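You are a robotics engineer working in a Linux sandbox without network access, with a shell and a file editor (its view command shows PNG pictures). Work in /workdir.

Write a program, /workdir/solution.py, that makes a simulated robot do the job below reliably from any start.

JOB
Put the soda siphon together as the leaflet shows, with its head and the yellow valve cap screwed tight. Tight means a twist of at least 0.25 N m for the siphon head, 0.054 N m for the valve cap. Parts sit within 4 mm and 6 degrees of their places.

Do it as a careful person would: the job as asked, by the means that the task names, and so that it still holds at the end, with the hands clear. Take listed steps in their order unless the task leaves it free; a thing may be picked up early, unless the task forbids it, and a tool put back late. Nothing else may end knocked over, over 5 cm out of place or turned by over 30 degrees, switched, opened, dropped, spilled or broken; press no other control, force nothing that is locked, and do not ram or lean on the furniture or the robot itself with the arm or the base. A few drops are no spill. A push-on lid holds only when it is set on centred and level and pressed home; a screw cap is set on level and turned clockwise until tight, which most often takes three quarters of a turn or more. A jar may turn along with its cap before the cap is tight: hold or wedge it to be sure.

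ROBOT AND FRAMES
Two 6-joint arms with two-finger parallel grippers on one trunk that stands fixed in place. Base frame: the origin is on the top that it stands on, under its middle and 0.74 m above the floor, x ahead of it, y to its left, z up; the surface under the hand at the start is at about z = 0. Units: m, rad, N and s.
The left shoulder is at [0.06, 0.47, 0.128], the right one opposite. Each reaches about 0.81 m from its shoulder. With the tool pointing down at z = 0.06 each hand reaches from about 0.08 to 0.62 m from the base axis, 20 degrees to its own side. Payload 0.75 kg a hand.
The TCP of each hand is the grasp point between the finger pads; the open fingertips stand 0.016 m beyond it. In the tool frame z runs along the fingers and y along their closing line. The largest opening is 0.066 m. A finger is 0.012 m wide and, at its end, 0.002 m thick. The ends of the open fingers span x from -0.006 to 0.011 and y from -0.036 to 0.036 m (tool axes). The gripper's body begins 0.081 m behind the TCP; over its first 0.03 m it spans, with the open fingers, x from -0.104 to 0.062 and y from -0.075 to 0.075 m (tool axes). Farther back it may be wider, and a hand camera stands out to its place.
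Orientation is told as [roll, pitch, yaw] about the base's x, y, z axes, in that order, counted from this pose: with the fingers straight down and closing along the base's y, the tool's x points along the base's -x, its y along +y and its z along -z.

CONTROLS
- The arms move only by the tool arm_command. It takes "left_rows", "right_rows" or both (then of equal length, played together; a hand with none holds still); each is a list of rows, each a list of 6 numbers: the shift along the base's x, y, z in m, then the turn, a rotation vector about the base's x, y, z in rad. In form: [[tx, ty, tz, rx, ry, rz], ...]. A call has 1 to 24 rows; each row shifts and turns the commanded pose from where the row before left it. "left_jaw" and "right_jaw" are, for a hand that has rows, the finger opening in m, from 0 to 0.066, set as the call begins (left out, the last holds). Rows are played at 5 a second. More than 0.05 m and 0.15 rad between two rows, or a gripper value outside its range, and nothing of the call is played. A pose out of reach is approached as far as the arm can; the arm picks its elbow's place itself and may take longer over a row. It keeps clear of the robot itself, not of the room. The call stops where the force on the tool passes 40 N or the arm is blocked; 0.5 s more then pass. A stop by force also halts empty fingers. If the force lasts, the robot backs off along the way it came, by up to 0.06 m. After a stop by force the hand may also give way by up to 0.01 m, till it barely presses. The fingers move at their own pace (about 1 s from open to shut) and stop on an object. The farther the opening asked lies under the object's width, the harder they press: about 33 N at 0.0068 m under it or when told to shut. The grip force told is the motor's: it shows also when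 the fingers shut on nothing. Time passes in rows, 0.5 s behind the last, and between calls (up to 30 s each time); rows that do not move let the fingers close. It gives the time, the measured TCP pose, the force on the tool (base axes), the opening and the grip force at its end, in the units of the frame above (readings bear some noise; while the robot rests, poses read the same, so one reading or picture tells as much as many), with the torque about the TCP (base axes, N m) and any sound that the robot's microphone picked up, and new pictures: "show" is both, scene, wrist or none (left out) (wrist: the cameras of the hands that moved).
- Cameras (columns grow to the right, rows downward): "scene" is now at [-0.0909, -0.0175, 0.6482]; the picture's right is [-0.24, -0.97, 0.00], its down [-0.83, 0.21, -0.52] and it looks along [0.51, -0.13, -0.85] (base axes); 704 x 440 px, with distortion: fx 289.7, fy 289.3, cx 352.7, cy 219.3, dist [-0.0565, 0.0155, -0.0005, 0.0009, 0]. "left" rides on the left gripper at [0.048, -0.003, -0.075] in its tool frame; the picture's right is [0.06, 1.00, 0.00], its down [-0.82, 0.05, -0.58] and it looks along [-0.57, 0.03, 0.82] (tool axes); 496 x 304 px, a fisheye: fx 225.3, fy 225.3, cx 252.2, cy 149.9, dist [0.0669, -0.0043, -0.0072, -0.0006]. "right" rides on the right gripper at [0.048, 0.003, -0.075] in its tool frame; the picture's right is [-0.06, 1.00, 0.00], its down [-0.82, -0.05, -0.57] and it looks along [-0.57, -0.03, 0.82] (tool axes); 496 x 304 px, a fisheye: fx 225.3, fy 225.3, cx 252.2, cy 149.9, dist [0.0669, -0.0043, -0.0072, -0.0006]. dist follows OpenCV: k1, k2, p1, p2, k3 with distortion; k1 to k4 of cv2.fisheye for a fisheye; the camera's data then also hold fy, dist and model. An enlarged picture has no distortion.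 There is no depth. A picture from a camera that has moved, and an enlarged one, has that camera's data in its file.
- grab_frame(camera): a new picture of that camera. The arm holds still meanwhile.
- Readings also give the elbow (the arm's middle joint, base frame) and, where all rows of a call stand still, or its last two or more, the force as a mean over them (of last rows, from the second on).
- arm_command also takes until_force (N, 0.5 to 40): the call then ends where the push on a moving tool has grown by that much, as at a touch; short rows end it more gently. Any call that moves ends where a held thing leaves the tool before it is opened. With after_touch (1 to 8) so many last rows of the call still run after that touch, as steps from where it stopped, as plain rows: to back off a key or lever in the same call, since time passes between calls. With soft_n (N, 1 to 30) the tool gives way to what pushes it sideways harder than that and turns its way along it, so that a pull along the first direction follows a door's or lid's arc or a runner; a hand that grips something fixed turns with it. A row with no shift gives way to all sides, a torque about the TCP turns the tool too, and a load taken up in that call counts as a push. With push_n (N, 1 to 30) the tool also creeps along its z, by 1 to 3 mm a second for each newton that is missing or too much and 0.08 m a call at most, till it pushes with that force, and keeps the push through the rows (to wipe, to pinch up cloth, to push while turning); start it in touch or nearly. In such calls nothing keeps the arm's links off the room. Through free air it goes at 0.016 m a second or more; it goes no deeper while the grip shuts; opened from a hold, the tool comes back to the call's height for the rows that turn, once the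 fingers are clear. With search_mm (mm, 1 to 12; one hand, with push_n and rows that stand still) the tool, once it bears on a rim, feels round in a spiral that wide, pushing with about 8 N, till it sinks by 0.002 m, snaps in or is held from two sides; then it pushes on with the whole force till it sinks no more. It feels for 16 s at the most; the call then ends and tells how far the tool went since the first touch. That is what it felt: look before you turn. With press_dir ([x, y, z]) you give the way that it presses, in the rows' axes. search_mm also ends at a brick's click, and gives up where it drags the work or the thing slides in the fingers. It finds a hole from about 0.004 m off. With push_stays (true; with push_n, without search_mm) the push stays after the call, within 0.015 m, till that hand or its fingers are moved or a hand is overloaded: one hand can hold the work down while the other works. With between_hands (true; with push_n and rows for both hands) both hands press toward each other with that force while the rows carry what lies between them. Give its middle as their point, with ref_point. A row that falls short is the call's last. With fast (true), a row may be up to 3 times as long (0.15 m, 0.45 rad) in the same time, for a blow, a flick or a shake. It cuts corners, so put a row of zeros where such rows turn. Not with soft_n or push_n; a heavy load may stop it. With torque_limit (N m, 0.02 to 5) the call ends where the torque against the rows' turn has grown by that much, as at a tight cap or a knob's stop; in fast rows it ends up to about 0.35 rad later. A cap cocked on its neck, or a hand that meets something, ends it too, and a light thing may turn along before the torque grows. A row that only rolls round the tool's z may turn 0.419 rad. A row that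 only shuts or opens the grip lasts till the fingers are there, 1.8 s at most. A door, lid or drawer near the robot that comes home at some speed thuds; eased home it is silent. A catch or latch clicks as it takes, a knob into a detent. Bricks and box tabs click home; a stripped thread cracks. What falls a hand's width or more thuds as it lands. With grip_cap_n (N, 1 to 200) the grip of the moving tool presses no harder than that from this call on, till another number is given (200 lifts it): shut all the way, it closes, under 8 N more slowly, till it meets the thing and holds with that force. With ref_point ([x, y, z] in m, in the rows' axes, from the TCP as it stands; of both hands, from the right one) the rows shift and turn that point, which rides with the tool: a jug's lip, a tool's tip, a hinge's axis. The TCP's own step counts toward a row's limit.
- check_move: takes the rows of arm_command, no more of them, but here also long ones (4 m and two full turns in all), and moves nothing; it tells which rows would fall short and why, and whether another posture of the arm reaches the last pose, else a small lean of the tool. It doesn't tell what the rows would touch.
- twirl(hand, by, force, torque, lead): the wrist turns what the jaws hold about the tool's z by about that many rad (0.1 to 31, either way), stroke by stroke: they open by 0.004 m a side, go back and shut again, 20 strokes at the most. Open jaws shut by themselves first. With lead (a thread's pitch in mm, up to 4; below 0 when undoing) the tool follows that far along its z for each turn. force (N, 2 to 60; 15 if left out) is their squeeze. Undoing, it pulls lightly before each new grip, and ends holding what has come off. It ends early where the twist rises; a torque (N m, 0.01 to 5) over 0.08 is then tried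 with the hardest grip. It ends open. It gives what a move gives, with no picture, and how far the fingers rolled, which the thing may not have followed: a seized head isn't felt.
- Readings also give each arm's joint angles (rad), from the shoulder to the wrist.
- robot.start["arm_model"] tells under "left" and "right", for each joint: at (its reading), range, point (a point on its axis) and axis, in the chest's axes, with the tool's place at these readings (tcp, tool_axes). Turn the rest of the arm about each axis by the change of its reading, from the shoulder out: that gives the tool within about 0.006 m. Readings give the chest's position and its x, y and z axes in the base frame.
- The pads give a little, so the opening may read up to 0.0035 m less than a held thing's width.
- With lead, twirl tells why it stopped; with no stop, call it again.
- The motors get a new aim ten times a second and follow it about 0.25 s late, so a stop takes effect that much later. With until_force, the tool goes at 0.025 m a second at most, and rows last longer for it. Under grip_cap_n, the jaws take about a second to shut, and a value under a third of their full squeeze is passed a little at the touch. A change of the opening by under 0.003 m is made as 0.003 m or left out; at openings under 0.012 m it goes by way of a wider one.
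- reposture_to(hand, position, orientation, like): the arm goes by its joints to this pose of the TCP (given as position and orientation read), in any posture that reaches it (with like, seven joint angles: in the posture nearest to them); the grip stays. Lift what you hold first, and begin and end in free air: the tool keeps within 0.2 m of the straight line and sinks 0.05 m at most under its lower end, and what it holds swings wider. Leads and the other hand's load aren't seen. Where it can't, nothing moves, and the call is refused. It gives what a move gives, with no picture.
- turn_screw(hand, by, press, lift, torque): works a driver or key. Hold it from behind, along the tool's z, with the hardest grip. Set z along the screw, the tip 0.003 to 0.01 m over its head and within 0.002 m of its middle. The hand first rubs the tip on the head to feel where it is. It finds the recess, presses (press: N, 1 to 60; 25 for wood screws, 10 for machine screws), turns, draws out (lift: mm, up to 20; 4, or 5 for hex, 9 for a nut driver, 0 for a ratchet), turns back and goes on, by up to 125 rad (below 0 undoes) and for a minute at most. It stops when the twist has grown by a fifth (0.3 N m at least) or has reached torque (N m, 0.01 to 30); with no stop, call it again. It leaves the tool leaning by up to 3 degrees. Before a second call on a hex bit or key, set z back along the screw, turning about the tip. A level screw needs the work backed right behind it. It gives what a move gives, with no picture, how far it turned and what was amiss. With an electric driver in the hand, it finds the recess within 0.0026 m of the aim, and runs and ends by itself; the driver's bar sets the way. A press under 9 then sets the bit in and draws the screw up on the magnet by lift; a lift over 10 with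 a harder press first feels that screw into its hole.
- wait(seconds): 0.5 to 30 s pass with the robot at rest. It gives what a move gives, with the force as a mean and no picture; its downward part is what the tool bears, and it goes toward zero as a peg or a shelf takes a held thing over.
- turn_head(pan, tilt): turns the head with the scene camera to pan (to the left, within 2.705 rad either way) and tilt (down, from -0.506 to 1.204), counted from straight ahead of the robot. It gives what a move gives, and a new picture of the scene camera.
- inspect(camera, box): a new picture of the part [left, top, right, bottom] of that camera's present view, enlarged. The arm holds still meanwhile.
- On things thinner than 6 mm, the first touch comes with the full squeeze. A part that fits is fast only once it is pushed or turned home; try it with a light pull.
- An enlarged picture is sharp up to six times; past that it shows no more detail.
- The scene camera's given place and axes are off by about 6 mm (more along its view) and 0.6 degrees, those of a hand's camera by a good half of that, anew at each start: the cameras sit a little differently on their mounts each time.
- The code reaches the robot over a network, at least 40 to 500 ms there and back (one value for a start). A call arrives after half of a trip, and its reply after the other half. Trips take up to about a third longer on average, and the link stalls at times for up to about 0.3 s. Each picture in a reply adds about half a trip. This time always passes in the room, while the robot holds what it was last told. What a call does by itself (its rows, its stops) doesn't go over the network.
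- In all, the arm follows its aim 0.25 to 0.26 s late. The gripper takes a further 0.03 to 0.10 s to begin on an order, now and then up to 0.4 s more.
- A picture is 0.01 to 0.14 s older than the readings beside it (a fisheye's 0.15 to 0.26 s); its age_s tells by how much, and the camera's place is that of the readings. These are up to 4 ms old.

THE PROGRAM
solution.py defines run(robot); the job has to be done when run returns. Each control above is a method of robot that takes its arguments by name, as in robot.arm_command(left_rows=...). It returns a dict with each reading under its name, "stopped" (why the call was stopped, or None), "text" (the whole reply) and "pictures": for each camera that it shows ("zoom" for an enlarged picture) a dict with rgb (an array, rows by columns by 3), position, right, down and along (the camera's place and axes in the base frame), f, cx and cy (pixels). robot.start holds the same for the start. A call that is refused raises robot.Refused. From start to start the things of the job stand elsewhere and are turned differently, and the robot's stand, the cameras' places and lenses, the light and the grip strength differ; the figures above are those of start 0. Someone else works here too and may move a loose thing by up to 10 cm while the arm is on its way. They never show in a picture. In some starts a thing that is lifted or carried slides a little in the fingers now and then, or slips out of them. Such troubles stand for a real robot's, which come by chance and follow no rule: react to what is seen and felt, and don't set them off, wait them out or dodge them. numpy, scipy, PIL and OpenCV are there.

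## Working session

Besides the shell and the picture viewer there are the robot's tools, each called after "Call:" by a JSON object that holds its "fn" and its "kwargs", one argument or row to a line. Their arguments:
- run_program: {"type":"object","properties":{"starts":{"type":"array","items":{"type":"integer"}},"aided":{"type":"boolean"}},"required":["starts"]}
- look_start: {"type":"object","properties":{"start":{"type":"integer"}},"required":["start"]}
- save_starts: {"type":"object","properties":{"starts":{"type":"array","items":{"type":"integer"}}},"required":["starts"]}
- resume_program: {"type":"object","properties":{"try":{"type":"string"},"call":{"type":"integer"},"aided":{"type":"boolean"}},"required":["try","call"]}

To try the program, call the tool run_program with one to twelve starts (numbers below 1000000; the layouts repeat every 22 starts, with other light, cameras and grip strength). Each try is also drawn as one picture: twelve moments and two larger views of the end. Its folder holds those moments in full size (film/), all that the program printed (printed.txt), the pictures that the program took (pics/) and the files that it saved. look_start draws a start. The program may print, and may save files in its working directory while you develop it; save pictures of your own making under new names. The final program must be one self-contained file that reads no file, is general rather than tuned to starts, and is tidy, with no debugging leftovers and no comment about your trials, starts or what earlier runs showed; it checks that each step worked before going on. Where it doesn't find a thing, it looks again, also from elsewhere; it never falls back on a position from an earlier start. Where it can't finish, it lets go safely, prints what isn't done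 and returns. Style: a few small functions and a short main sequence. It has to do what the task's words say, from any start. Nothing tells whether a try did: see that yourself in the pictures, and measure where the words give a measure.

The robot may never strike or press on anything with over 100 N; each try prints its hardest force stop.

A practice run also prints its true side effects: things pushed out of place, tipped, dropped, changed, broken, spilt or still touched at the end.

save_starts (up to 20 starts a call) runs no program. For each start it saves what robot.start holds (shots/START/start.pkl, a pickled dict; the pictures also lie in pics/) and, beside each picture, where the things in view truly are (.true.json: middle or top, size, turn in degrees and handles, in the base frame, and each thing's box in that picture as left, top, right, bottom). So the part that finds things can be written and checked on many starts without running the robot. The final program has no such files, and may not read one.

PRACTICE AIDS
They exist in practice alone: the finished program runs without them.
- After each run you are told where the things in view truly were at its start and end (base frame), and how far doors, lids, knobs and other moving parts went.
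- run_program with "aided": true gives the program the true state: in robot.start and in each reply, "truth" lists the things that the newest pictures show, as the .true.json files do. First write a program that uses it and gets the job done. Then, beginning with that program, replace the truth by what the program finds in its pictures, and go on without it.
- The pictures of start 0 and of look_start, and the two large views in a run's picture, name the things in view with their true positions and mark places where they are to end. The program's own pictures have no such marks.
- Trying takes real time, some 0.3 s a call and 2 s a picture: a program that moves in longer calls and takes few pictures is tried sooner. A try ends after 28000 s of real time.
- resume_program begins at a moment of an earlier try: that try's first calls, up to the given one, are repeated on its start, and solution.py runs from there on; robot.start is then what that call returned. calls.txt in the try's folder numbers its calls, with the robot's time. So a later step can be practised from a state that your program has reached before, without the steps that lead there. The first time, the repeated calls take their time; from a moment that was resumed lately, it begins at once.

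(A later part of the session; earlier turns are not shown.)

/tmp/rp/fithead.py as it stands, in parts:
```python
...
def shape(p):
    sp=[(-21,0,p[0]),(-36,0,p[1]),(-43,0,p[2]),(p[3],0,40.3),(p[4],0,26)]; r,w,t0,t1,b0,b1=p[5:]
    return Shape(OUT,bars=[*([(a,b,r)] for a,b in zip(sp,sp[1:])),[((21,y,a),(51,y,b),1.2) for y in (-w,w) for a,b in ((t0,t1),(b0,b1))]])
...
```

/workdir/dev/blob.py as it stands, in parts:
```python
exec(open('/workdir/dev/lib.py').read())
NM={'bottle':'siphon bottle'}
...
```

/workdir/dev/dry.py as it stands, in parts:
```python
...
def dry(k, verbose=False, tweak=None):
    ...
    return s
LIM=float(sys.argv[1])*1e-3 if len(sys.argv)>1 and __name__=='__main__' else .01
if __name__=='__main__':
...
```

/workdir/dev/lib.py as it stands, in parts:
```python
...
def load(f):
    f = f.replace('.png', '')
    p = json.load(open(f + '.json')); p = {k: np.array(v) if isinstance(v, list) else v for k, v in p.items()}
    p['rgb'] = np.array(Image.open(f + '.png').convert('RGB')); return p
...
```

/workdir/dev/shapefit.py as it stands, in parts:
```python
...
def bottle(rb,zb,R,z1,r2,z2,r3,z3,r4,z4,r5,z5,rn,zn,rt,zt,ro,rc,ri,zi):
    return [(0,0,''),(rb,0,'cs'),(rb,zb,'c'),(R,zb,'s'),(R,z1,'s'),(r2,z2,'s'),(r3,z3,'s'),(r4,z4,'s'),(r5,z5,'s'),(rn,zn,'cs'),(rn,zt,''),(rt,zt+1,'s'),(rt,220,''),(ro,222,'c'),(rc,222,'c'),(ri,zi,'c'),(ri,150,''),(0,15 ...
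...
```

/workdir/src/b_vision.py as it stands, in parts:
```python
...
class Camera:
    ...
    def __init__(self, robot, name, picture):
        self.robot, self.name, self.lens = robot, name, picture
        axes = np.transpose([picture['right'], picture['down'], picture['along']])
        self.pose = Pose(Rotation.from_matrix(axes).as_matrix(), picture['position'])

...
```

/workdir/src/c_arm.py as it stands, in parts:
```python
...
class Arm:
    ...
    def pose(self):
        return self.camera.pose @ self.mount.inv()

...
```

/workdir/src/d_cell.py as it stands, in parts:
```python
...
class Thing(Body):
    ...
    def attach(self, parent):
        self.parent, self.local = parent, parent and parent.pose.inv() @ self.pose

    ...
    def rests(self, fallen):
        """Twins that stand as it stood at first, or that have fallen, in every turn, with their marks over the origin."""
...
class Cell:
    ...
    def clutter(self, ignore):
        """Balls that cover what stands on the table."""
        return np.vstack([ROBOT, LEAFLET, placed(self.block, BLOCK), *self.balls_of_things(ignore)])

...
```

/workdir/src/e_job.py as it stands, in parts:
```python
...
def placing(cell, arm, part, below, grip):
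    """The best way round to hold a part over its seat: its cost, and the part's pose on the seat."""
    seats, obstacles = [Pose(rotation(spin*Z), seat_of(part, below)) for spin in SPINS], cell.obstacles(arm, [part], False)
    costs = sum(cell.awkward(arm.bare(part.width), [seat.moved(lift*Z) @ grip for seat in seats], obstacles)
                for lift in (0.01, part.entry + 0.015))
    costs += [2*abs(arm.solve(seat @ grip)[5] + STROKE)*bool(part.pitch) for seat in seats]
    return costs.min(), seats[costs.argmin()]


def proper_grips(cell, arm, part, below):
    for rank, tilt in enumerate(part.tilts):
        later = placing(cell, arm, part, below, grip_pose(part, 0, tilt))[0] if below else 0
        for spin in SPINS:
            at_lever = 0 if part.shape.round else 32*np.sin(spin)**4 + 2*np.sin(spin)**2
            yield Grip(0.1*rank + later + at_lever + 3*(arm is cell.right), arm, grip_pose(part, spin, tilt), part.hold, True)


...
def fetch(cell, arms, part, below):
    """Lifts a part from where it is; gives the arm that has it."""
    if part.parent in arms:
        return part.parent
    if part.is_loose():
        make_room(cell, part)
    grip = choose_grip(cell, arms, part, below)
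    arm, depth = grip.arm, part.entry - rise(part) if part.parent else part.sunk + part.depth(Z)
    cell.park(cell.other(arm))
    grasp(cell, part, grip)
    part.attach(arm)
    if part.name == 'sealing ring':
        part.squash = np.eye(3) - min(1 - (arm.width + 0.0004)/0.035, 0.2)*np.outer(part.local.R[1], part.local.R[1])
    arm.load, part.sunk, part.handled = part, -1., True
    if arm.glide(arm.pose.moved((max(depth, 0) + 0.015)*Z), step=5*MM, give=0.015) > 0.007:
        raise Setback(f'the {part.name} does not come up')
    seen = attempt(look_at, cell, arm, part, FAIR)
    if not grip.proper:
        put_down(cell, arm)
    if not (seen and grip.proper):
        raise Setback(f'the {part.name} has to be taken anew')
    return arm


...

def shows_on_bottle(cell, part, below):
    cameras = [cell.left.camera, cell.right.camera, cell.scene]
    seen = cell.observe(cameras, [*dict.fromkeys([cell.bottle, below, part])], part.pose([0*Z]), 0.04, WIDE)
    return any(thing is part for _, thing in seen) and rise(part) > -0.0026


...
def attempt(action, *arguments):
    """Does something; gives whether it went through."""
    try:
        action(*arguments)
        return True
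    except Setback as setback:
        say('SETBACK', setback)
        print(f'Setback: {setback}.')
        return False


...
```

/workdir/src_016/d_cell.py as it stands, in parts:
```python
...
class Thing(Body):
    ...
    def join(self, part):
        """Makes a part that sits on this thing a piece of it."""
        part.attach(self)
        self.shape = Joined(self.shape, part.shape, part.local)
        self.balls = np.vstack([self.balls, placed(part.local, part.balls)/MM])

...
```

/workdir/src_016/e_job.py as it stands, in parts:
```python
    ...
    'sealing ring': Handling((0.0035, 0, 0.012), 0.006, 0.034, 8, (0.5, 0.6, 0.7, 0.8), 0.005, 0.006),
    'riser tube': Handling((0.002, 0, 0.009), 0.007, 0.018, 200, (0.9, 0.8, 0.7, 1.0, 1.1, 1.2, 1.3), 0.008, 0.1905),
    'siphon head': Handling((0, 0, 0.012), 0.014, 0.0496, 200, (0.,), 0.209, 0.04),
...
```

```bash
cd /workdir; sed -i 's/ + 3\*(arm is cell.right), arm/ + 6*(arm is cell.right), arm/' src/e_job.py; cat > dev/drydrop.py <<'EOF'
"""Dry runs with a part dropped to a random place: python3 dev/drydrop.py part(1-5) seeds..."""
import sys; sys.path.insert(0,'/workdir/dev')
import dry, numpy as np, time
from multiprocessing import Pool
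np.set_printoptions(precision=2,suppress=True,linewidth=200)
dry.LIM=.003
FIX={1000:(13,(.074,.056),np.arctan2(.47,.88)),1001:(4,(.072,-.32),np.pi/2)}
def job(a):
    n,seed=a; out=[]; rng=np.random.default_rng(seed*7+n); k=FIX[seed][0] if seed in FIX else int(rng.integers(22))
    def tweak(G,T,S):
        Pose,Cell,Z,norm,rot=G['Pose'],G['Cell'],G['Z'],G['norm'],G['Rotation']
        G['say']=lambda *a: out.append(f"{a[1]-20:.0f}:"+'/'.join(f"{x[0][0]}{x[1]-a[1]+20:.0f}{'' if x[3] else 'M%d'%(x[2]*1e3)}" for x in a[2])) if a[0]=='grips' else None
        G['STEPS']=slice(n-1,n); true={}
        def settle(t,R,xy):
            twins=[*t.rests(True),*t.rests(False)][::1]; twins=[w for w in twins if w.sunk==-1 and not (t.name=='riser tube' and abs(w.up[2])>.1)]
            f=(lambda w: abs(w.up[2]-R[2,2])) if t.shape.round else (lambda w: norm(w.up-R[2]))
            w=min(twins,key=f); up=w.up if not t.shape.round else np.r_[G['unit'](R[2,:2])*norm(w.up[:2]),w.up[2]]
            err=np.degrees(norm(G['arc'](R@up,Z))); R=G['rotation'](G['arc'](R@up,Z))@R
            true[t.name]=(Pose(R,[*xy,w.level]),up,w.level); return err
        _loc=Cell.locate
        def locate(s,cam,t):
            if t.name not in true: return _loc(s,cam,t)
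            t.pose,t.up,t.level=true[t.name]; t.sunk=-1.; return True
        Cell.locate=locate
        _travel=Cell.travel
        def travel(s,arm,goal):
            t=arm.load
            if t and t.name not in true:
                cl=s.clutter([t])
                while 1:
                    tilt,roll=t.falls[0 if t.name=='riser tube' or rng.random()<.5 else rng.integers(len(t.falls))]
                    spin=rng.uniform(0,6.28); xy=np.array([rng.normal(.2,.11),rng.normal(.1 if n<4 else -.15,.17)])
                    if seed in FIX: xy,spin=np.array(FIX[seed][1]),FIX[seed][2]; tilt,roll=t.falls[0]
                    R=rot.from_euler('ZYZ',[spin,*np.radians([tilt,roll])]).as_matrix(); xy=xy-R[:2,2]*np.mean(t.balls,0)[2]*1e-3
                    settle(t,R,xy)
                    if seed in FIX or xy[0]>-.06 and G['gaps'](G['placed'](true[t.name][0],t.balls),cl).min()>-.002: break
                out.append(f"DROP {tilt},{roll} at {xy} spin {np.degrees(spin):.0f} gap {G['gaps'](G['placed'](true[t.name][0],t.balls),cl).min()*1e3:.0f}")
                arm.width=0; raise G['Setback']('dropped')
            _travel(s,arm,goal)
        Cell.travel=travel
        _let=G['let_go']
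        def let_go(arm,t,d):
            if not t.pose:
                P=arm.pose@S['local']; e=settle(t,P.R,P.p[:2]); out.append(f"PUT {P.p} tilt {np.degrees(np.arccos(P.R[2,2])):.0f} off {e:.0f}")
            _let(arm,t,d)
        G['let_go']=let_go
        _put=G['put_down']
        def put_down(cell,arm): S['local']=arm.load.local; _put(cell,arm)
        G['put_down']=put_down
        G['shows_on_bottle']=lambda cell,t,b: t.name not in true or S.get('on')
        _set=G['set_on']
        def set_on(*a): _set(*a); S['on']=1
        G['set_on']=set_on
        _sv=G['survey']
        def survey(cell,part,below):
            if not cell.bottle.pose:
                _sv(cell,part,below)
                for t in cell.things[1:n]: t.pose=Pose(np.eye(3),cell.bottle.pose.p+t.seat*Z); t.sunk=-1.; t.level=t.seat; t.fitted=True; t.attach(cell.bottle)
            else: _sv(cell,part,below)
        G['survey']=survey
    try: s=dry.dry(k,tweak=tweak)
    except Exception:
        import traceback; s=traceback.format_exc()[-700:]
    s=s.replace("Setback: ","").replace("'dropped.', ","")
    return f'#{seed} '+', '.join(out[1:])+'\n   '+s[:900]
if __name__=='__main__':
    with Pool(2) as p:
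        for s in p.imap(job,[(int(n),int(a)) for n in sys.argv[1] for a in sys.argv[2:]]): print(s,flush=True)
EOF
export OMP_NUM_THREADS=1 OPENBLAS_NUM_THREADS=1; timeout 570 python3 dev/drydrop.py 1 1000 0 1 2 3 4 5 6 7 8 9 10
```

```text
#1000 DROP 84.5,0 at [0.09 0.07] spin 28 gap 2, 0:l0, 4:l59/r65/l30M-8/r29M-8, PUT [ 0.1  -0.12  0.01] tilt 84 off 0, 4:l4/r10
   13: t176 cpu 34 route 21 bottle moved [15. -5.] ['the neck sleeve has to be taken anew.']
#0 DROP 0,0 at [0.06 0.25] spin 52 gap 49, 4:l0/r7
   10: t94 cpu 19 route 14 bottle moved [0. 0.] ['dropped.']
#1 DROP 84.5,0 at [ 0.15 -0.28] spin 115 gap 39, 4:l262/r11
   15: t95 cpu 20 route 14 bottle moved [0. 0.] ['dropped.']
#2 DROP 180,0 at [0.1  0.17] spin 124 gap 55, 4:l12766/r6044/l20M-22/r21M-22, PUT [0.38 0.28 0.01] tilt 85 off 0, 4:l3/r380
   20: t142 cpu 29 route 18 bottle moved [0. 0.] ['the neck sleeve has to be taken anew.']
#3 DROP 84.5,0 at [0.15 0.36] spin 32 gap 23, 4:l6/r1011
   16: t90 cpu 19 route 13 bottle moved [0. 0.] ['dropped.']
#4 DROP 84.5,0 at [0.16 0.11] spin 187 gap 4, 4:l2/r9
   20: t102 cpu 19 route 13 bottle moved [0. 0.] ['dropped.']
#5 DROP 84.5,0 at [0.19 0.28] spin 322 gap 21, 4:l8/r262
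   8: t82 cpu 17 route 13 bottle moved [0. 0.] ['dropped.']
#6 DROP 84.5,0 at [ 0.21 -0.  ] spin 344 gap 3, 0:l1, 5:l4/r10
   11: t106 cpu 21 route 15 bottle moved [-35. -70.] ['dropped.']
      sleeve l make_room<fetch<stack bottle -39
#7 DROP 180,0 at [0.23 0.13] spin 200 gap 13, 4:l12779/r6272/l20M-22/r23M-22, PUT [0.34 0.12 0.01] tilt 85 off 0, 4:l2/r17
   17: t129 cpu 27 route 18 bottle moved [0. 0.] ['the neck sleeve has to be taken anew.']
#8 DROP 84.5,0 at [0.36 0.11] spin 303 gap 19, 4:l3/r16
   1: t101 cpu 19 route 13 bottle moved [0. 0.] ['dropped.']
#9 DROP 180,0 at [0.27 0.33] spin 24 gap 128, 4:l12744/r4648/l20M-22/r392M-40, PUT [0.26 0.32 0.01] tilt 85 off 0, 4:l3/r309
   11: t130 cpu 27 route 18 bottle moved [0. 0.] ['the neck sleeve has to be taken anew.']
#10 DROP 84.5,0 at [0.21 0.01] spin 291 gap 43, 4:l18/r26
   20: t97 cpu 19 route 13 bottle moved [0. 0.] ['dropped.']
```

```bash
cd /workdir; export OMP_NUM_THREADS=1 OPENBLAS_NUM_THREADS=1; timeout 580 python3 dev/drydrop.py 23 0 1 2 3 4 5 6 7 8 9
```

```text
#0 DROP 0,0 at [ 0.26 -0.  ] spin 228 gap 38, 0:l3, 2:l5/r65
   18: t122 cpu 21 route 15 bottle moved [-30. -30.] ['dropped.']
      ring l jaws<grasp<fetch mast -6
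      ring l travel<travel<grasp mast -5
      ring l let_go<let_go<make_room mast -6
#1 DROP 0,0 at [0.27 0.29] spin 217 gap 75, 2:l2/r450
   9: t94 cpu 18 route 13 bottle moved [0. 0.] ['dropped.']
#2 DROP 0,0 at [0.31 0.41] spin 34 gap 136, 2:l2/r1187
   11: t89 cpu 18 route 13 bottle moved [0. 0.] ['dropped.']
#3 DROP 90,0 at [-0.06  0.17] spin 46 gap 113, 2:l4/r1007
   0: t89 cpu 19 route 13 bottle moved [0. 0.] ['dropped.']
#4 DROP 0,0 at [0.18 0.05] spin 33 gap 17, 0:l2, 2:l10/r15
   2: t115 cpu 20 route 14 bottle moved [-20. -40.] ['dropped.']
      ring l make_room<fetch<stack bottle 0
#5 DROP 0,0 at [0.03 0.2 ] spin 353 gap 107, 2:l2/r8
   3: t97 cpu 18 route 13 bottle moved [0. 0.] ['dropped.']
#6 DROP 0,0 at [0.33 0.24] spin 146 gap 42, 2:l2/r54
   14: t89 cpu 17 route 12 bottle moved [0. 0.] ['dropped.']
#7 DROP 0,0 at [0.34 0.04] spin 92 gap 115, 2:l2/r8
   8: t83 cpu 16 route 12 bottle moved [0. 0.] ['dropped.']
#8 DROP 0,0 at [0.21 0.03] spin 110 gap 30, 0:l2, 2:l2/r8
   11: t111 cpu 20 route 14 bottle moved [-35. -40.] ['dropped.']
      ring l make_room<fetch<stack bottle -15
#9 DROP 0,0 at [0.49 0.31] spin 135 gap 217, 2:l2/r842
   3: t93 cpu 17 route 13 bottle moved [0. 0.] ['dropped.']
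#0 DROP 88.5,0 at [0.15 0.74] spin 57 gap 0, 13:l5/r4497
   17: t99 cpu 19 route 14 bottle moved [0. 0.] ['dropped.']
#1 DROP 88.5,0 at [ 0.3  -0.05] spin 303 gap 14, 0:l2, 13:l352/r353/l28M-70/r29M-70, PUT [0.34 0.04 0.  ] tilt 88 off 0, 13:l7/r13
   17: t170 cpu 31 route 20 bottle moved [-20.   0.] ['the riser tube has to be taken anew.']
#2 DROP 88.5,0 at [0.22 0.05] spin 77 gap 6, 12:l6/r202
   16: t94 cpu 18 route 13 bottle moved [0. 0.] ['dropped.']
#3 DROP 88.5,0 at [ 0.3  -0.18] spin 267 gap 11, 12:l1366/r327/l32M-170/r33M-170, PUT [ 0.38 -0.    0.  ] tilt 89 off 0, 12:l61/r72/l26M-20/r33M-70, PUT [0.38 0.04 0.  ] tilt 88 off 1, 12:l8/r15
   8: t174 cpu 35 route 23 bottle moved [0. 0.] ['the riser tube has to be taken anew.', 'the riser tube has to be taken anew.']
      tube l travel<travel<put_down leaflet -51
#4 DROP 88.5,0 at [ 0.26 -0.05] spin 212 gap 8, 0:l2, 14:l106/r188/l27M-70/r31M-70, PUT [0.34 0.04 0.  ] tilt 89 off 0, 14:l7/r13
   12: t157 cpu 29 route 19 bottle moved [-25. -65.] ['the riser tube has to be taken anew.']
      tube l make_room<fetch<stack bottle -9
#5 DROP 88.5,0 at [0.28 0.21] spin 90 gap 92, 13:l5/r1074
   5: t106 cpu 19 route 13 bottle moved [0. 0.] ['dropped.']
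#6 DROP 88.5,0 at [ 0.07 -0.08] spin 226 gap 35, 0:l3, 12:l125/r14
   20: t129 cpu 23 route 16 bottle moved [140. 175.] ['dropped.']
#7 DROP 88.5,0 at [0.19 0.1 ] spin 198 gap -0, 0:l2, 12:l61/r86/l27M-70/r34M-70, PUT [0.34 0.12 0.  ] tilt 89 off 0, 12:l6/r15
   21: t157 cpu 29 route 19 bottle moved [ -5. -30.] ['the riser tube has to be taken anew.']
#8 DROP 88.5,0 at [0.45 0.02] spin 297 gap 125, 13:l448/r153/l26M-70/r40M-20, PUT [0.38 0.04 0.  ] tilt 88 off 0, 13:l8/r15
   17: t141 cpu 28 route 18 bottle moved [0. 0.] ['the riser tube has to be taken anew.']
#9 DROP 88.5,0 at [0.08 0.11] spin 305 gap 67, 14:l5/r11
   20: t99 cpu 19 route 13 bottle moved [0. 0.] ['dropped.']
```

```bash
cd /workdir; export OMP_NUM_THREADS=1 OPENBLAS_NUM_THREADS=1; timeout 580 python3 dev/drydrop.py 45 1001 0 1 2 3 4 5 6 7 8
```

```text
#1001 13:r2, DROP 102,78 at [ 0.07 -0.36] spin 90 gap -10, 13:r2370/l32M66/r22M22, PUT [ 0.1  -0.2  -0.01] tilt 0 off 0, 13:r2, 0:l2, 0:l2
   4: t257 cpu 39 route 25 bottle moved [ 10. -20.] ['the siphon head has to be taken anew.']
      head r put_down<put_down<fetch table -0
      head r jaws<let_go<let_go table -0
      head r let_go<let_go<put_down table 1
#0 DROP 102,78 at [ 0.16 -0.24] spin 219 gap 14, 12:r2452/l54M22/r22M22, PUT [ 0.1  -0.2  -0.01] tilt 1 off 1, 12:r2, 0:l2
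   15: t201 cpu 31 route 19 bottle moved [-0.  0.] ['the siphon head has to be taken anew.']
      head r travel<travel<park leaflet 1
      head r put_down<put_down<fetch table 0
      head r jaws<let_go<let_go table 0
      head r let_go<let_go<put_down table 1
#1 DROP 102,78 at [ 0.17 -0.18] spin 216 gap 42, 0:l2, 12:r2331/l54M22/r22M22, PUT [ 0.1 -0.2 -0. ] tilt 3 off 3, 12:r2, 0:l2, 0:l2
   2: t255 cpu 40 route 25 bottle moved [ -0. -10.] ['the siphon head has to be taken anew.']
      head r put_down<put_down<fetch table 1
      head r jaws<let_go<let_go table 1
      head r let_go<let_go<put_down table 2
#2 DROP 102,110 at [0.09 0.16] spin 101 gap 28, 12:r7791/l24M22/r34M22, PUT [ 0.38 -0.04 -0.  ] tilt 9 off 9, 12:r281/l21M22/r28M22, PUT [ 0.38 -0.04 -0.01] tilt 0 off 0, 12:r286/l21M22/r28M22, PUT [ 0.38 -0.04 -0.01] tilt 0 off 0, 12:r287/l21M22/r28M22, PUT [ 0.38 -0.04 -0.01] tilt 0 off 0, 12:r282/l21M22/r28M22, PUT [ 0.38 -0.04 -0.01] tilt 0 off 0, 12:r282/l21M22/r28M22, PUT [ 0.38 -0.04 -0.01] tilt 0 off 0, 12:r282/l21M22/r28M22, PUT [ 0.38 -0.04 -0.01] tilt 0 off 0, 12:r282/l21M22/r28M22, PUT [ 0.38 -0.04 -0.01] tilt 0 off 0, 12:r282/l21M22/r28M22, PUT [ 0.38 -0.04 -0.01] tilt 0 off 0, 12:r282/l21M22/r28M22, PUT [ 0.38 -0.04 -0.01] tilt 0 off 0, 12:r282/l21M22/r28M22, PUT [ 0.38 -0.04 -0.01] tilt 0 off 0
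   19: t442 cpu 97 route 57 bottle moved [0. 0.] ['the siphon head has to be taken anew.', 'the siphon head has to be taken anew.', 'the siphon head has to be taken anew.', 'the siphon head has to be taken anew.', 'the siphon head has to be taken anew.', 'the siphon head has to be taken anew.', 'the siphon head has to be taken anew.', 'the siphon head has to be taken anew.', 'the siphon head has to be taken anew.', 'the siphon head has to be taken anew.', 'the siphon head has to be taken anew.', 'Not fitted: siphon head, valve cap']
#3 DROP 102,78 at [-0.06 -0.18] spin 78 gap 29, 12:r4732/l33M22/r29M22, PUT [ 0.1  -0.28  0.01] tilt 35 off 35, 12:r2, 0:l2
   11: t194 cpu 32 route 20 bottle moved [-0.  0.] ['the siphon head has to be taken anew.']
      head r put_down<put_down<fetch table -1
      head r jaws<let_go<let_go table -1
      head r let_go<let_go<put_down table -1
#4 DROP 102,-94 at [-0.01 -0.3 ] spin 242 gap 10, 12:r2995/l98M10/r25M22, PUT [ 0.14 -0.2  -0.  ] tilt 11 off 11, 12:r2, 0:l2
   19: t215 cpu 33 route 19 bottle moved [-0.  0.] ['the siphon head has to be taken anew.']
      head r put_down<put_down<fetch table -2
      head r jaws<let_go<let_go table -2
      head r let_go<let_go<put_down table -1
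#5 DROP 102,78 at [ 0.46 -0.03] spin 173 gap 100, 13:r2435/l26M22/r27M22, PUT [ 0.38 -0.08 -0.  ] tilt 11 off 11, 13:r972/l21M22/r45M22, PUT [ 0.38 -0.04 -0.01] tilt 1 off 1, 13:r287/l21M22/r27M22, PUT [ 0.1  -0.16 -0.01] tilt 0 off 0, 13:r2, 0:l2, 0:l2
   21: t312 cpu 52 route 32 bottle moved [ -5. -55.] ['the siphon head has to be taken anew.', 'the siphon head has to be taken anew.', 'the siphon head has to be taken anew.']
      head l put_down<put_down<fetch table 1
      head l jaws<let_go<let_go table 1
      head l let_go<let_go<put_down table 2
      head l let_go<let_go<put_down mast -11
      head l travel<travel<park mast -11
#6 DROP 102,-94 at [0.2  0.12] spin 38 gap 54, 12:r4073/l22M22/r34M22, PUT [ 0.38 -0.04 -0.01] tilt 2 off 2, 12:r289/l21M22/r32M22, PUT [ 0.38 -0.04 -0.01] tilt 0 off 0, 12:r284/l21M22/r32M22, PUT [ 0.38 -0.04 -0.01] tilt 0 off 0, 12:r282/l21M22/r32M22, PUT [ 0.38 -0.04 -0.01] tilt 0 off 0, 12:r282/l21M22/r32M22, PUT [ 0.38 -0.04 -0.01] tilt 0 off 0, 12:r282/l21M22/r32M22, PUT [ 0.38 -0.04 -0.01] tilt 0 off 0, 12:r282/l21M22/r32M22, PUT [ 0.38 -0.04 -0.01] tilt 0 off 0, 12:r282/l21M22/r32M22, PUT [ 0.38 -0.04 -0.01] tilt 0 off 0, 12:r282/l21M22/r32M22, PUT [ 0.38 -0.04 -0.01] tilt 0 off 0, 12:r282/l21M22/r32M22, PUT [ 0.38 -0.04 -0.01] tilt 0 off 0, 12:r282/l21M22/r32M22, PUT [ 0.38 -0.04 -0.01] tilt 0 off 0
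   11: t421 cpu 97 route 58 bottle moved [0. 0.] ['the siphon head has to be taken anew.', 'the siphon head has to be taken anew.', 'the siphon head has to be taken anew.', 'the siphon head has to be taken anew.', 'the siphon head has to be taken anew.', 'the siphon head has to be taken anew.', 'the siphon head has to be taken anew.', 'the siphon head has to be taken anew.', 'the siphon head has to be taken anew.', 'the siphon head has to be taken anew.', 'the siphon head has to be taken anew.', 'Not fitted: siphon head, valve cap']
      head l put_down<put_down<fetch table 1
      head l jaws<let_go<let_go table 1
      head l let_go<let_go<put_down table 2
#7 DROP 102,-94 at [ 0.36 -0.05] spin 249 gap 3, 12:r3399/l38M22/r51M10, PUT [0.26 0.04 0.02] tilt 91 off 11, 12:r3161/l29M10/r31M22, PUT [0.26 0.04 0.  ] tilt 21 off 21, 12:r2, 0:l2
   16: t225 cpu 39 route 25 bottle moved [ 0. -0.] ['the siphon head has to be taken anew.', 'the siphon head has to be taken anew.']
      head l put_down<put_down<fetch table -5
      head l jaws<let_go<let_go table -5
      head l let_go<let_go<put_down table -4
#8 DROP 102,94 at [ 0.35 -0.17] spin 348 gap 51, 12:r3380/l73M66/r93M66, PUT [ 0.38 -0.08  0.02] tilt 90 off 14, 12:r3109/l48M22/r78M66, PUT [ 0.38 -0.08  0.02] tilt 77 off 26, 12:r2402/l43M22/r80M22, PUT [ 0.38 -0.04  0.02] tilt 76 off 26, 12:r2461/l37M22/r46M10, PUT [ 0.38 -0.04  0.02] tilt 63 off 40, 12:r2452/l37M22/r44M10, PUT [ 0.38 -0.    0.02] tilt 64 off 39, 12:r3322/l34M22/r36M10, PUT [ 0.1  -0.24  0.02] tilt 59 off 44, 12:r4391/l37M22/r25M10, PUT [ 0.1  -0.24 -0.  ] tilt 13 off 13, 12:r2, 0:l2
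   3: t457 cpu 84 route 49 bottle moved [0. 0.] ['the siphon head has to be taken anew.', 'the siphon head has to be taken anew.', 'the siphon head has to be taken anew.', 'the siphon head has to be taken anew.', 'the siphon head has to be taken anew.', 'the siphon head has to be taken anew.', 'the siphon head has to be taken anew.']
      head l grasp<fetch<screw leaflet -18
      head l grasp<fetch<screw limit -6
      head l jaws<clamp<clamp leaflet -18
      head l jaws<clamp<clamp limit -6
      head l fetch<screw leaflet -16
      head l fetch<screw limit -2
      head l travel<travel<put_down leaflet -28
      head l put_down<put_down<fetch table -5
      head l jaws<let_go<let_go table -5
      head l let_go<let_go<put_down table -4
      head l let_go<let_go<put_down bottle -5
      head l travel<travel<park bottle -5
      head r put_down<put_down<fetch table -4
      head r jaws<
#1001 DROP 90,0 at [ 0.07 -0.33] spin 90 gap 34, 12:r745/l132M9/r24M9, PUT [ 0.1  -0.24 -0.01] tilt 0 off 0, 12:r4, 0:l2, 0:l2
   4: t212 cpu 34 route 22 bottle moved [  0. -20.] ['the valve cap has to be taken anew.']
#0 DROP 180,0 at [0.25 0.04] spin 185 gap 76, 12:r102056/l39M9/r44M9, PUT [ 0.38 -0.08  0.  ] tilt 81 off 9, 12:r1958/l40M9/r67M9, PUT [ 0.38 -0.04  0.  ] tilt 85 off 5, 12:r1750/l37M9/r46M9, PUT [ 0.38 -0.04  0.  ] tilt 70 off 20, 12:r1741/l37M9/r46M9, PUT [ 0.38 -0.04  0.  ] tilt 70 off 20, 12:r1725/l37M9/r46M9, PUT [ 0.38 -0.04  0.  ] tilt 70 off 20, 12:r1708/l37M9/r46M9, PUT [ 0.38 -0.04  0.  ] tilt 70 off 20, 12:r1703/l37M9/r46M9, PUT [ 0.38 -0.04  0.  ] tilt 70 off 20, 12:r1682/l37M9/r46M9, PUT [ 0.38 -0.04  0.  ] tilt 70 off 20, 12:r1692/l37M9/r46M9, PUT [ 0.38 -0.04  0.  ] tilt 70 off 20, 12:r1676/l37M9/r46M9, PUT [ 0.38 -0.04  0.  ] tilt 70 off 20, 12:r1681/l37M9/r46M9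, PUT [ 0.38 -0.04  0.  ] tilt 70 off 20
   14: t416 cpu 87 route 57 bottle moved [0. 0.] ['the valve cap has to be taken anew.', 'the valve cap has to be taken anew.', 'the valve cap has to be taken anew.', 'the valve cap has to be taken anew.', 'the valve cap has to be taken anew.', 'the valve cap has to be taken anew.', 'the valve cap has to be taken anew.', 'the valve cap has to be taken anew.', 'the valve cap has to be taken anew.', 'the valve cap has to be taken anew.', 'the valve cap has to be taken anew.', 'Not fitted: valve cap']
      cap l put_down<put_down<fetch table -5
      cap l jaws<let_go<let_go table -5
      cap l let_go<let_go<put_down table -4
#1 DROP 90,0 at [0.28 0.12] spin 68 gap 86, 115:r10996/l25M9/r47M9, PUT [ 0.38 -0.08 -0.  ] tilt 8 off 8, 115:r921/l25M9/r76M9, PUT [ 0.1  -0.2  -0.01] tilt 1 off 1, 115:r4, 0:l2, 0:l2
   13: t258 cpu 42 route 27 bottle moved [-40. -60.] ['the valve cap has to be taken anew.', 'the valve cap has to be taken anew.']
      cap l put_down<put_down<fetch table -3
      cap l jaws<let_go<let_go table -3
      cap l let_go<let_go<put_down table -2
      cap l make_room<screw bottle -30
      cap l make_room<screw sleeve -8
      cap l make_room<screw ring -2
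      cap l make_room<screw tube -0
      cap l make_room<screw head -11
#2 DROP 180,0 at [ 0.09 -0.1 ] spin 156 gap 16, 0:l2, 81:r134883/l46M9/r39M9, PUT [ 0.1  -0.16  0.  ] tilt 81 off 9, 81:r2129/l37M9/r27M9, PUT [ 0.1  -0.16 -0.  ] tilt 20 off 20, 81:r4, 0:l2, 0:l2
   12: t286 cpu 46 route 29 bottle moved [ 15. -15.] ['the valve cap has to be taken anew.', 'the valve cap has to be taken anew.']
      cap r put_down<put_down<fetch table -5
      cap r jaws<let_go<let_go table -5
      cap r let_go<let_go<put_down table -4
      cap l make_room<screw bottle -28
      cap l make_room<screw sleeve -8
      cap l make_room<screw ring -8
      cap l make_room<screw tube -0
      cap l make_room<screw head -15
#3 DROP 90,0 at [0.36 0.07] spin 24 gap 57, 12:r3510/l25M9/r39M9, PUT [ 0.38 -0.08 -0.  ] tilt 9 off 9, 12:r921/l25M9/r75M9, PUT [ 0.38 -0.04 -0.01] tilt 1 off 1, 12:r279/l24M9/r40M9, PUT [ 0.38 -0.04 -0.01] tilt 0 off 0, 12:r279/l24M9/r40M9, PUT [ 0.38 -0.04 -0.01] tilt 0 off 0, 12:r279/l24M9/r40M9, PUT [ 0.38 -0.04 -0.01] tilt 0 off 0, 12:r279/l24M9/r40M9, PUT [ 0.38 -0.04 -0.01] tilt 0 off 0, 12:r279/l24M9/r40M9, PUT [ 0.38 -0.04 -0.01] tilt 0 off 0, 12:r279/l24M9/r40M9, PUT [ 0.38 -0.04 -0.01] tilt 0 off 0, 12:r279/l24M9/r40M9, PUT [ 0.38 -0.04 -0.01] tilt 0 off 0, 12:r279/l24M9/r40M9, PUT [ 0.38 -0.04 -0.01] tilt 0 off 0, 12:r279/l24M9/r40M9, PUT [ 0.38 -0.04 -0.01] tilt 0 off 0
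   18: t429 cpu 87 route 56 bottle moved [0. 0.] ['the valve cap has to be taken anew.', 'the valve cap has to be taken anew.', 'the valve cap has to be taken anew.', 'the valve cap has to be taken anew.', 'the valve cap has to be taken anew.', 'the valve cap has to be taken anew.', 'the valve cap has to be taken anew.', 'the valve cap has to be taken anew.', 'the valve cap has to be taken anew.', 'the valve cap has to be taken anew.', 'the valve cap has to be taken anew.', 'Not fitted: valve cap']
      cap l put_down<put_down<fetch table -2
      cap l jaws<let_go<let_go table -2
      cap l let_go<let_go<put_down table -2
#4 DROP 90,0 at [ 0.2  -0.41] spin 327 gap 7, 12:r1850/l896M9/r39M9, PUT [ 0.1  -0.24  0.  ] tilt 45 off 45, 12:r4, 0:l2
   19: t189 cpu 32 route 20 bottle moved [ 0. -0.] ['the valve cap has to be taken anew.']
      cap r put_down<put_down<fetch table -4
      cap r jaws<let_go<let_go table -4
      cap r let_go<let_go<put_down table -3
#5 DROP 180,0 at [ 0.28 -0.33] spin 339 gap 1, 12:r136708/l1123M9/r183M9, PUT [ 0.1  -0.24  0.  ] tilt 81 off 9, 12:r1773/l60M9/r25M9, PUT [ 0.1  -0.24 -0.  ] tilt 7 off 7, 12:r4, 0:l2
   12: t242 cpu 39 route 24 bottle moved [ 0. -0.] ['the valve cap has to be taken anew.', 'the valve cap has to be taken anew.']
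      cap r grasp<fetch<screw leaflet -2
      cap r jaws<clamp<clamp leaflet -2
      cap r fetch<screw leaflet 2
      cap r travel<travel<put_down leaflet -2
      cap r put_down<put_down<fetch table -3
      cap r jaws<let_go<let_go table -3
      cap r let_go<let_go<put_down table -2
#6 DROP 90,0 at [ 0.15 -0.19] spin 72 gap 60, 12:r3211/l57M9/r33M9, PUT [ 0.1  -0.24  0.  ] tilt 45 off 45, 12:r4, 0:l2
   2: t184 cpu 29 route 19 bottle moved [ 0. -0.] ['the valve cap has to be taken anew.']
      cap r put_down<put_down<fetch table -4
      cap r jaws<let_go<let_go table -4
      cap r let_go<let_go<put_down table -3
#7 DROP 90,0 at [ 0.38 -0.24] spin 29 gap 83, 12:r6226/l330M9/r146M9, PUT [ 0.1  -0.24  0.  ] tilt 44 off 44, 12:r4, 0:l2
   6: t210 cpu 32 route 20 bottle moved [ 0. -0.] ['the valve cap has to be taken anew.']
      cap r travel<travel<grasp leaflet -36
      cap r travel<travel<grasp limit -37
      cap r grasp<fetch<screw leaflet -84
      cap r grasp<fetch<screw limit -25
      cap r jaws<clamp<clamp leaflet -83
      cap r fetch<screw leaflet -84
      cap r travel<travel<put_down leaflet -85
#8 DROP 90,0 at [0.09 0.04] spin 241 gap 13, 12:r935/l34M9/r44M9, PUT [ 0.38 -0.08  0.  ] tilt 46 off 46, 12:r920/l25M9/r80M9, PUT [ 0.38 -0.04 -0.01] tilt 1 off 1, 12:r279/l24M9/r46M9, PUT [ 0.38 -0.04 -0.01] tilt 0 off 0, 12:r279/l24M9/r46M9, PUT [ 0.38 -0.04 -0.01] tilt 0 off 0, 12:r279/l24M9/r46M9, PUT [ 0.38 -0.04 -0.01] tilt 0 off 0, 12:r279/l24M9/r46M9, PUT [ 0.38 -0.04 -0.01] tilt 0 off 0, 12:r279/l24M9/r46M9, PUT [ 0.38 -0.04 -0.01] tilt 0 off 0, 12:r279/l24M9/r46M9, PUT [ 0.38 -0.04 -0.01] tilt 0 off 0, 12:r279/l24M9/r46M9, PUT [ 0.38 -0.04 -0.01] tilt 0 off 0, 12:r279/l24M9/r46M9, PUT [ 0.38 -0.04 -0.01] tilt 0 off 0, 12:r279/l24M9/r46M9, PUT [ 0.38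 -0.04 -0.01] tilt 0 off 0
   9: t426 cpu 84 route 55 bottle moved [0. 0.] ['the valve cap has to be taken anew.', 'the valve cap has to be taken anew.', 'the valve cap has to be taken anew.', 'the valve cap has to be taken anew.', 'the valve cap has to be taken anew.', 'the valve cap has to be taken anew.', 'the valve cap has to be taken anew.', 'the valve cap has to be taken anew.', 'the valve cap has to be taken anew.', 'the valve cap has to be taken anew.', 'the valve cap has to be taken anew.', 'Not fitted: valve cap']
      cap l grasp<fetch<screw leaflet -1
      cap l jaws<clamp<clamp leaflet -1
      cap l travel<travel<put_down leaflet -2
      cap l put_down<put_down<fetch table -3
      cap l put_down<put_down<fetch leaflet 2
      cap l jaws<let_go<let_go table -3
      cap l jaws<let_go<let_go leaflet 2
      cap l let_go<let_go<put_down table -2
      cap l let_go<let_go<put_down leaflet -2
```

```bash
cd /workdir; grep -n "tilts" src_022/d_cell.py | cut -c1-220; grep -n "def choose_grip" -A28 src_022/e_job.py | cut -c1-170; ls runs | tail -12
```

```text
14:#   pad, hold, width, force, tilts: the point of the tool that takes it, at what height, how wide it is there,
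15:#       how hard it may be squeezed, and the tilts of the tool that suit
25:        tint=(-1, 0, 1), mark=(0.11, 0.045), pad=(0, 0, 0.006), hold=0.186, width=0.037, tilts=(-1.57, -1.65, -1.5)),
31:        tilts=(0.6, 0.5, 0.7, 0.8, 0.9), seat=0.222, entry=0.05, lifts=(0.038, 0.007)),
37:        tilts=(0.5, 0.6, 0.7, 0.8), seat=0.227, entry=0.006, lifts=(0.002,)),
42:        tilts=(0.9, 0.8, 0.7, 1.0, 1.1, 1.2, 1.3), seat=0.235, entry=0.1905, lifts=(0.178, 0.11, 0.04, 0.007)),
62:    level, up, falls, pad, force, tilts, pitch = 0., Z, (), (0, 0, 0.012), 200, (0.,), 0.
35:def choose_grip(cell, arms, part, tilts, below=None):
36-    """The arm and the grip that suit best both for taking a part and for setting it on its seat."""
37-    options = []
38-    for arm, (rank, tilt) in product(arms, enumerate(tilts)):
39-        obstacles = cell.obstacles(arm, [part], with_other=part is cell.bottle)
40-        later = placing(cell, arm, part, below, grip_pose(part, 0, tilt), obstacles)[0] if below else 0
41-        for spin in SPINS:
42-            pose = part.pose @ grip_pose(part, spin, tilt)
43-            pose = pose.moved(max(0.0015 - pose(FINGER*MM)[:, 2].min(), 0)*Z)
44-            askew = 200*pose.R[2, 1]**2 + (0 if part.shape.round or tilt else 32*np.sin(spin)**4 + 2*np.sin(spin)**2)
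45-            cost = sum(cell.awkward(arm, p, obstacles) for p in (pose, backed(pose, 0.06), pose.moved(0.03*Z)))
46-            options.append((cost + later + askew + 0.1*rank + 3*arms.index(arm), arm, part.pose.inv() @ pose))
47-    return min(options, key=lambda option: option[0])[1:]
48-
49-
50-def look_at(cell, arm, part, doubt):
51-    points = part.pose(np.outer([part.hold, part.shape.height - 0.015], Z))
52-    if not cell.observe([arm.camera], [part], points, min(part.shape.radius + 0.014, 0.033), doubt):
53-        if doubt == WIDE:
54-            raise Setback(f'the {part.name} is not where it was seen')
55-        look_at(cell, arm, part, WIDE)
56-
57-
58-def grasp(cell, arm, part, grip):
59-    """Closes in on a part under the hand's camera and takes hold of it."""
60-    arm.jaws(min(OPEN, part.width + 0.026))
61-    cell.travel(arm, backed(part.pose @ grip, 0.065 if part.pose.p[2] < 0.25 else 0.028))
62-    for back, doubt, step in ((0.025, WIDE, 7*MM), (0., FAIR, 3*MM), (0., CLOSE, 3*MM)):
63-        look_at(cell, arm, part, doubt)
021_start23
021_start24
021_start26
021_start29
021_start30
021_start43
022_start24
022_start26
022_start30
022_start35
023_start26
024_start26
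```

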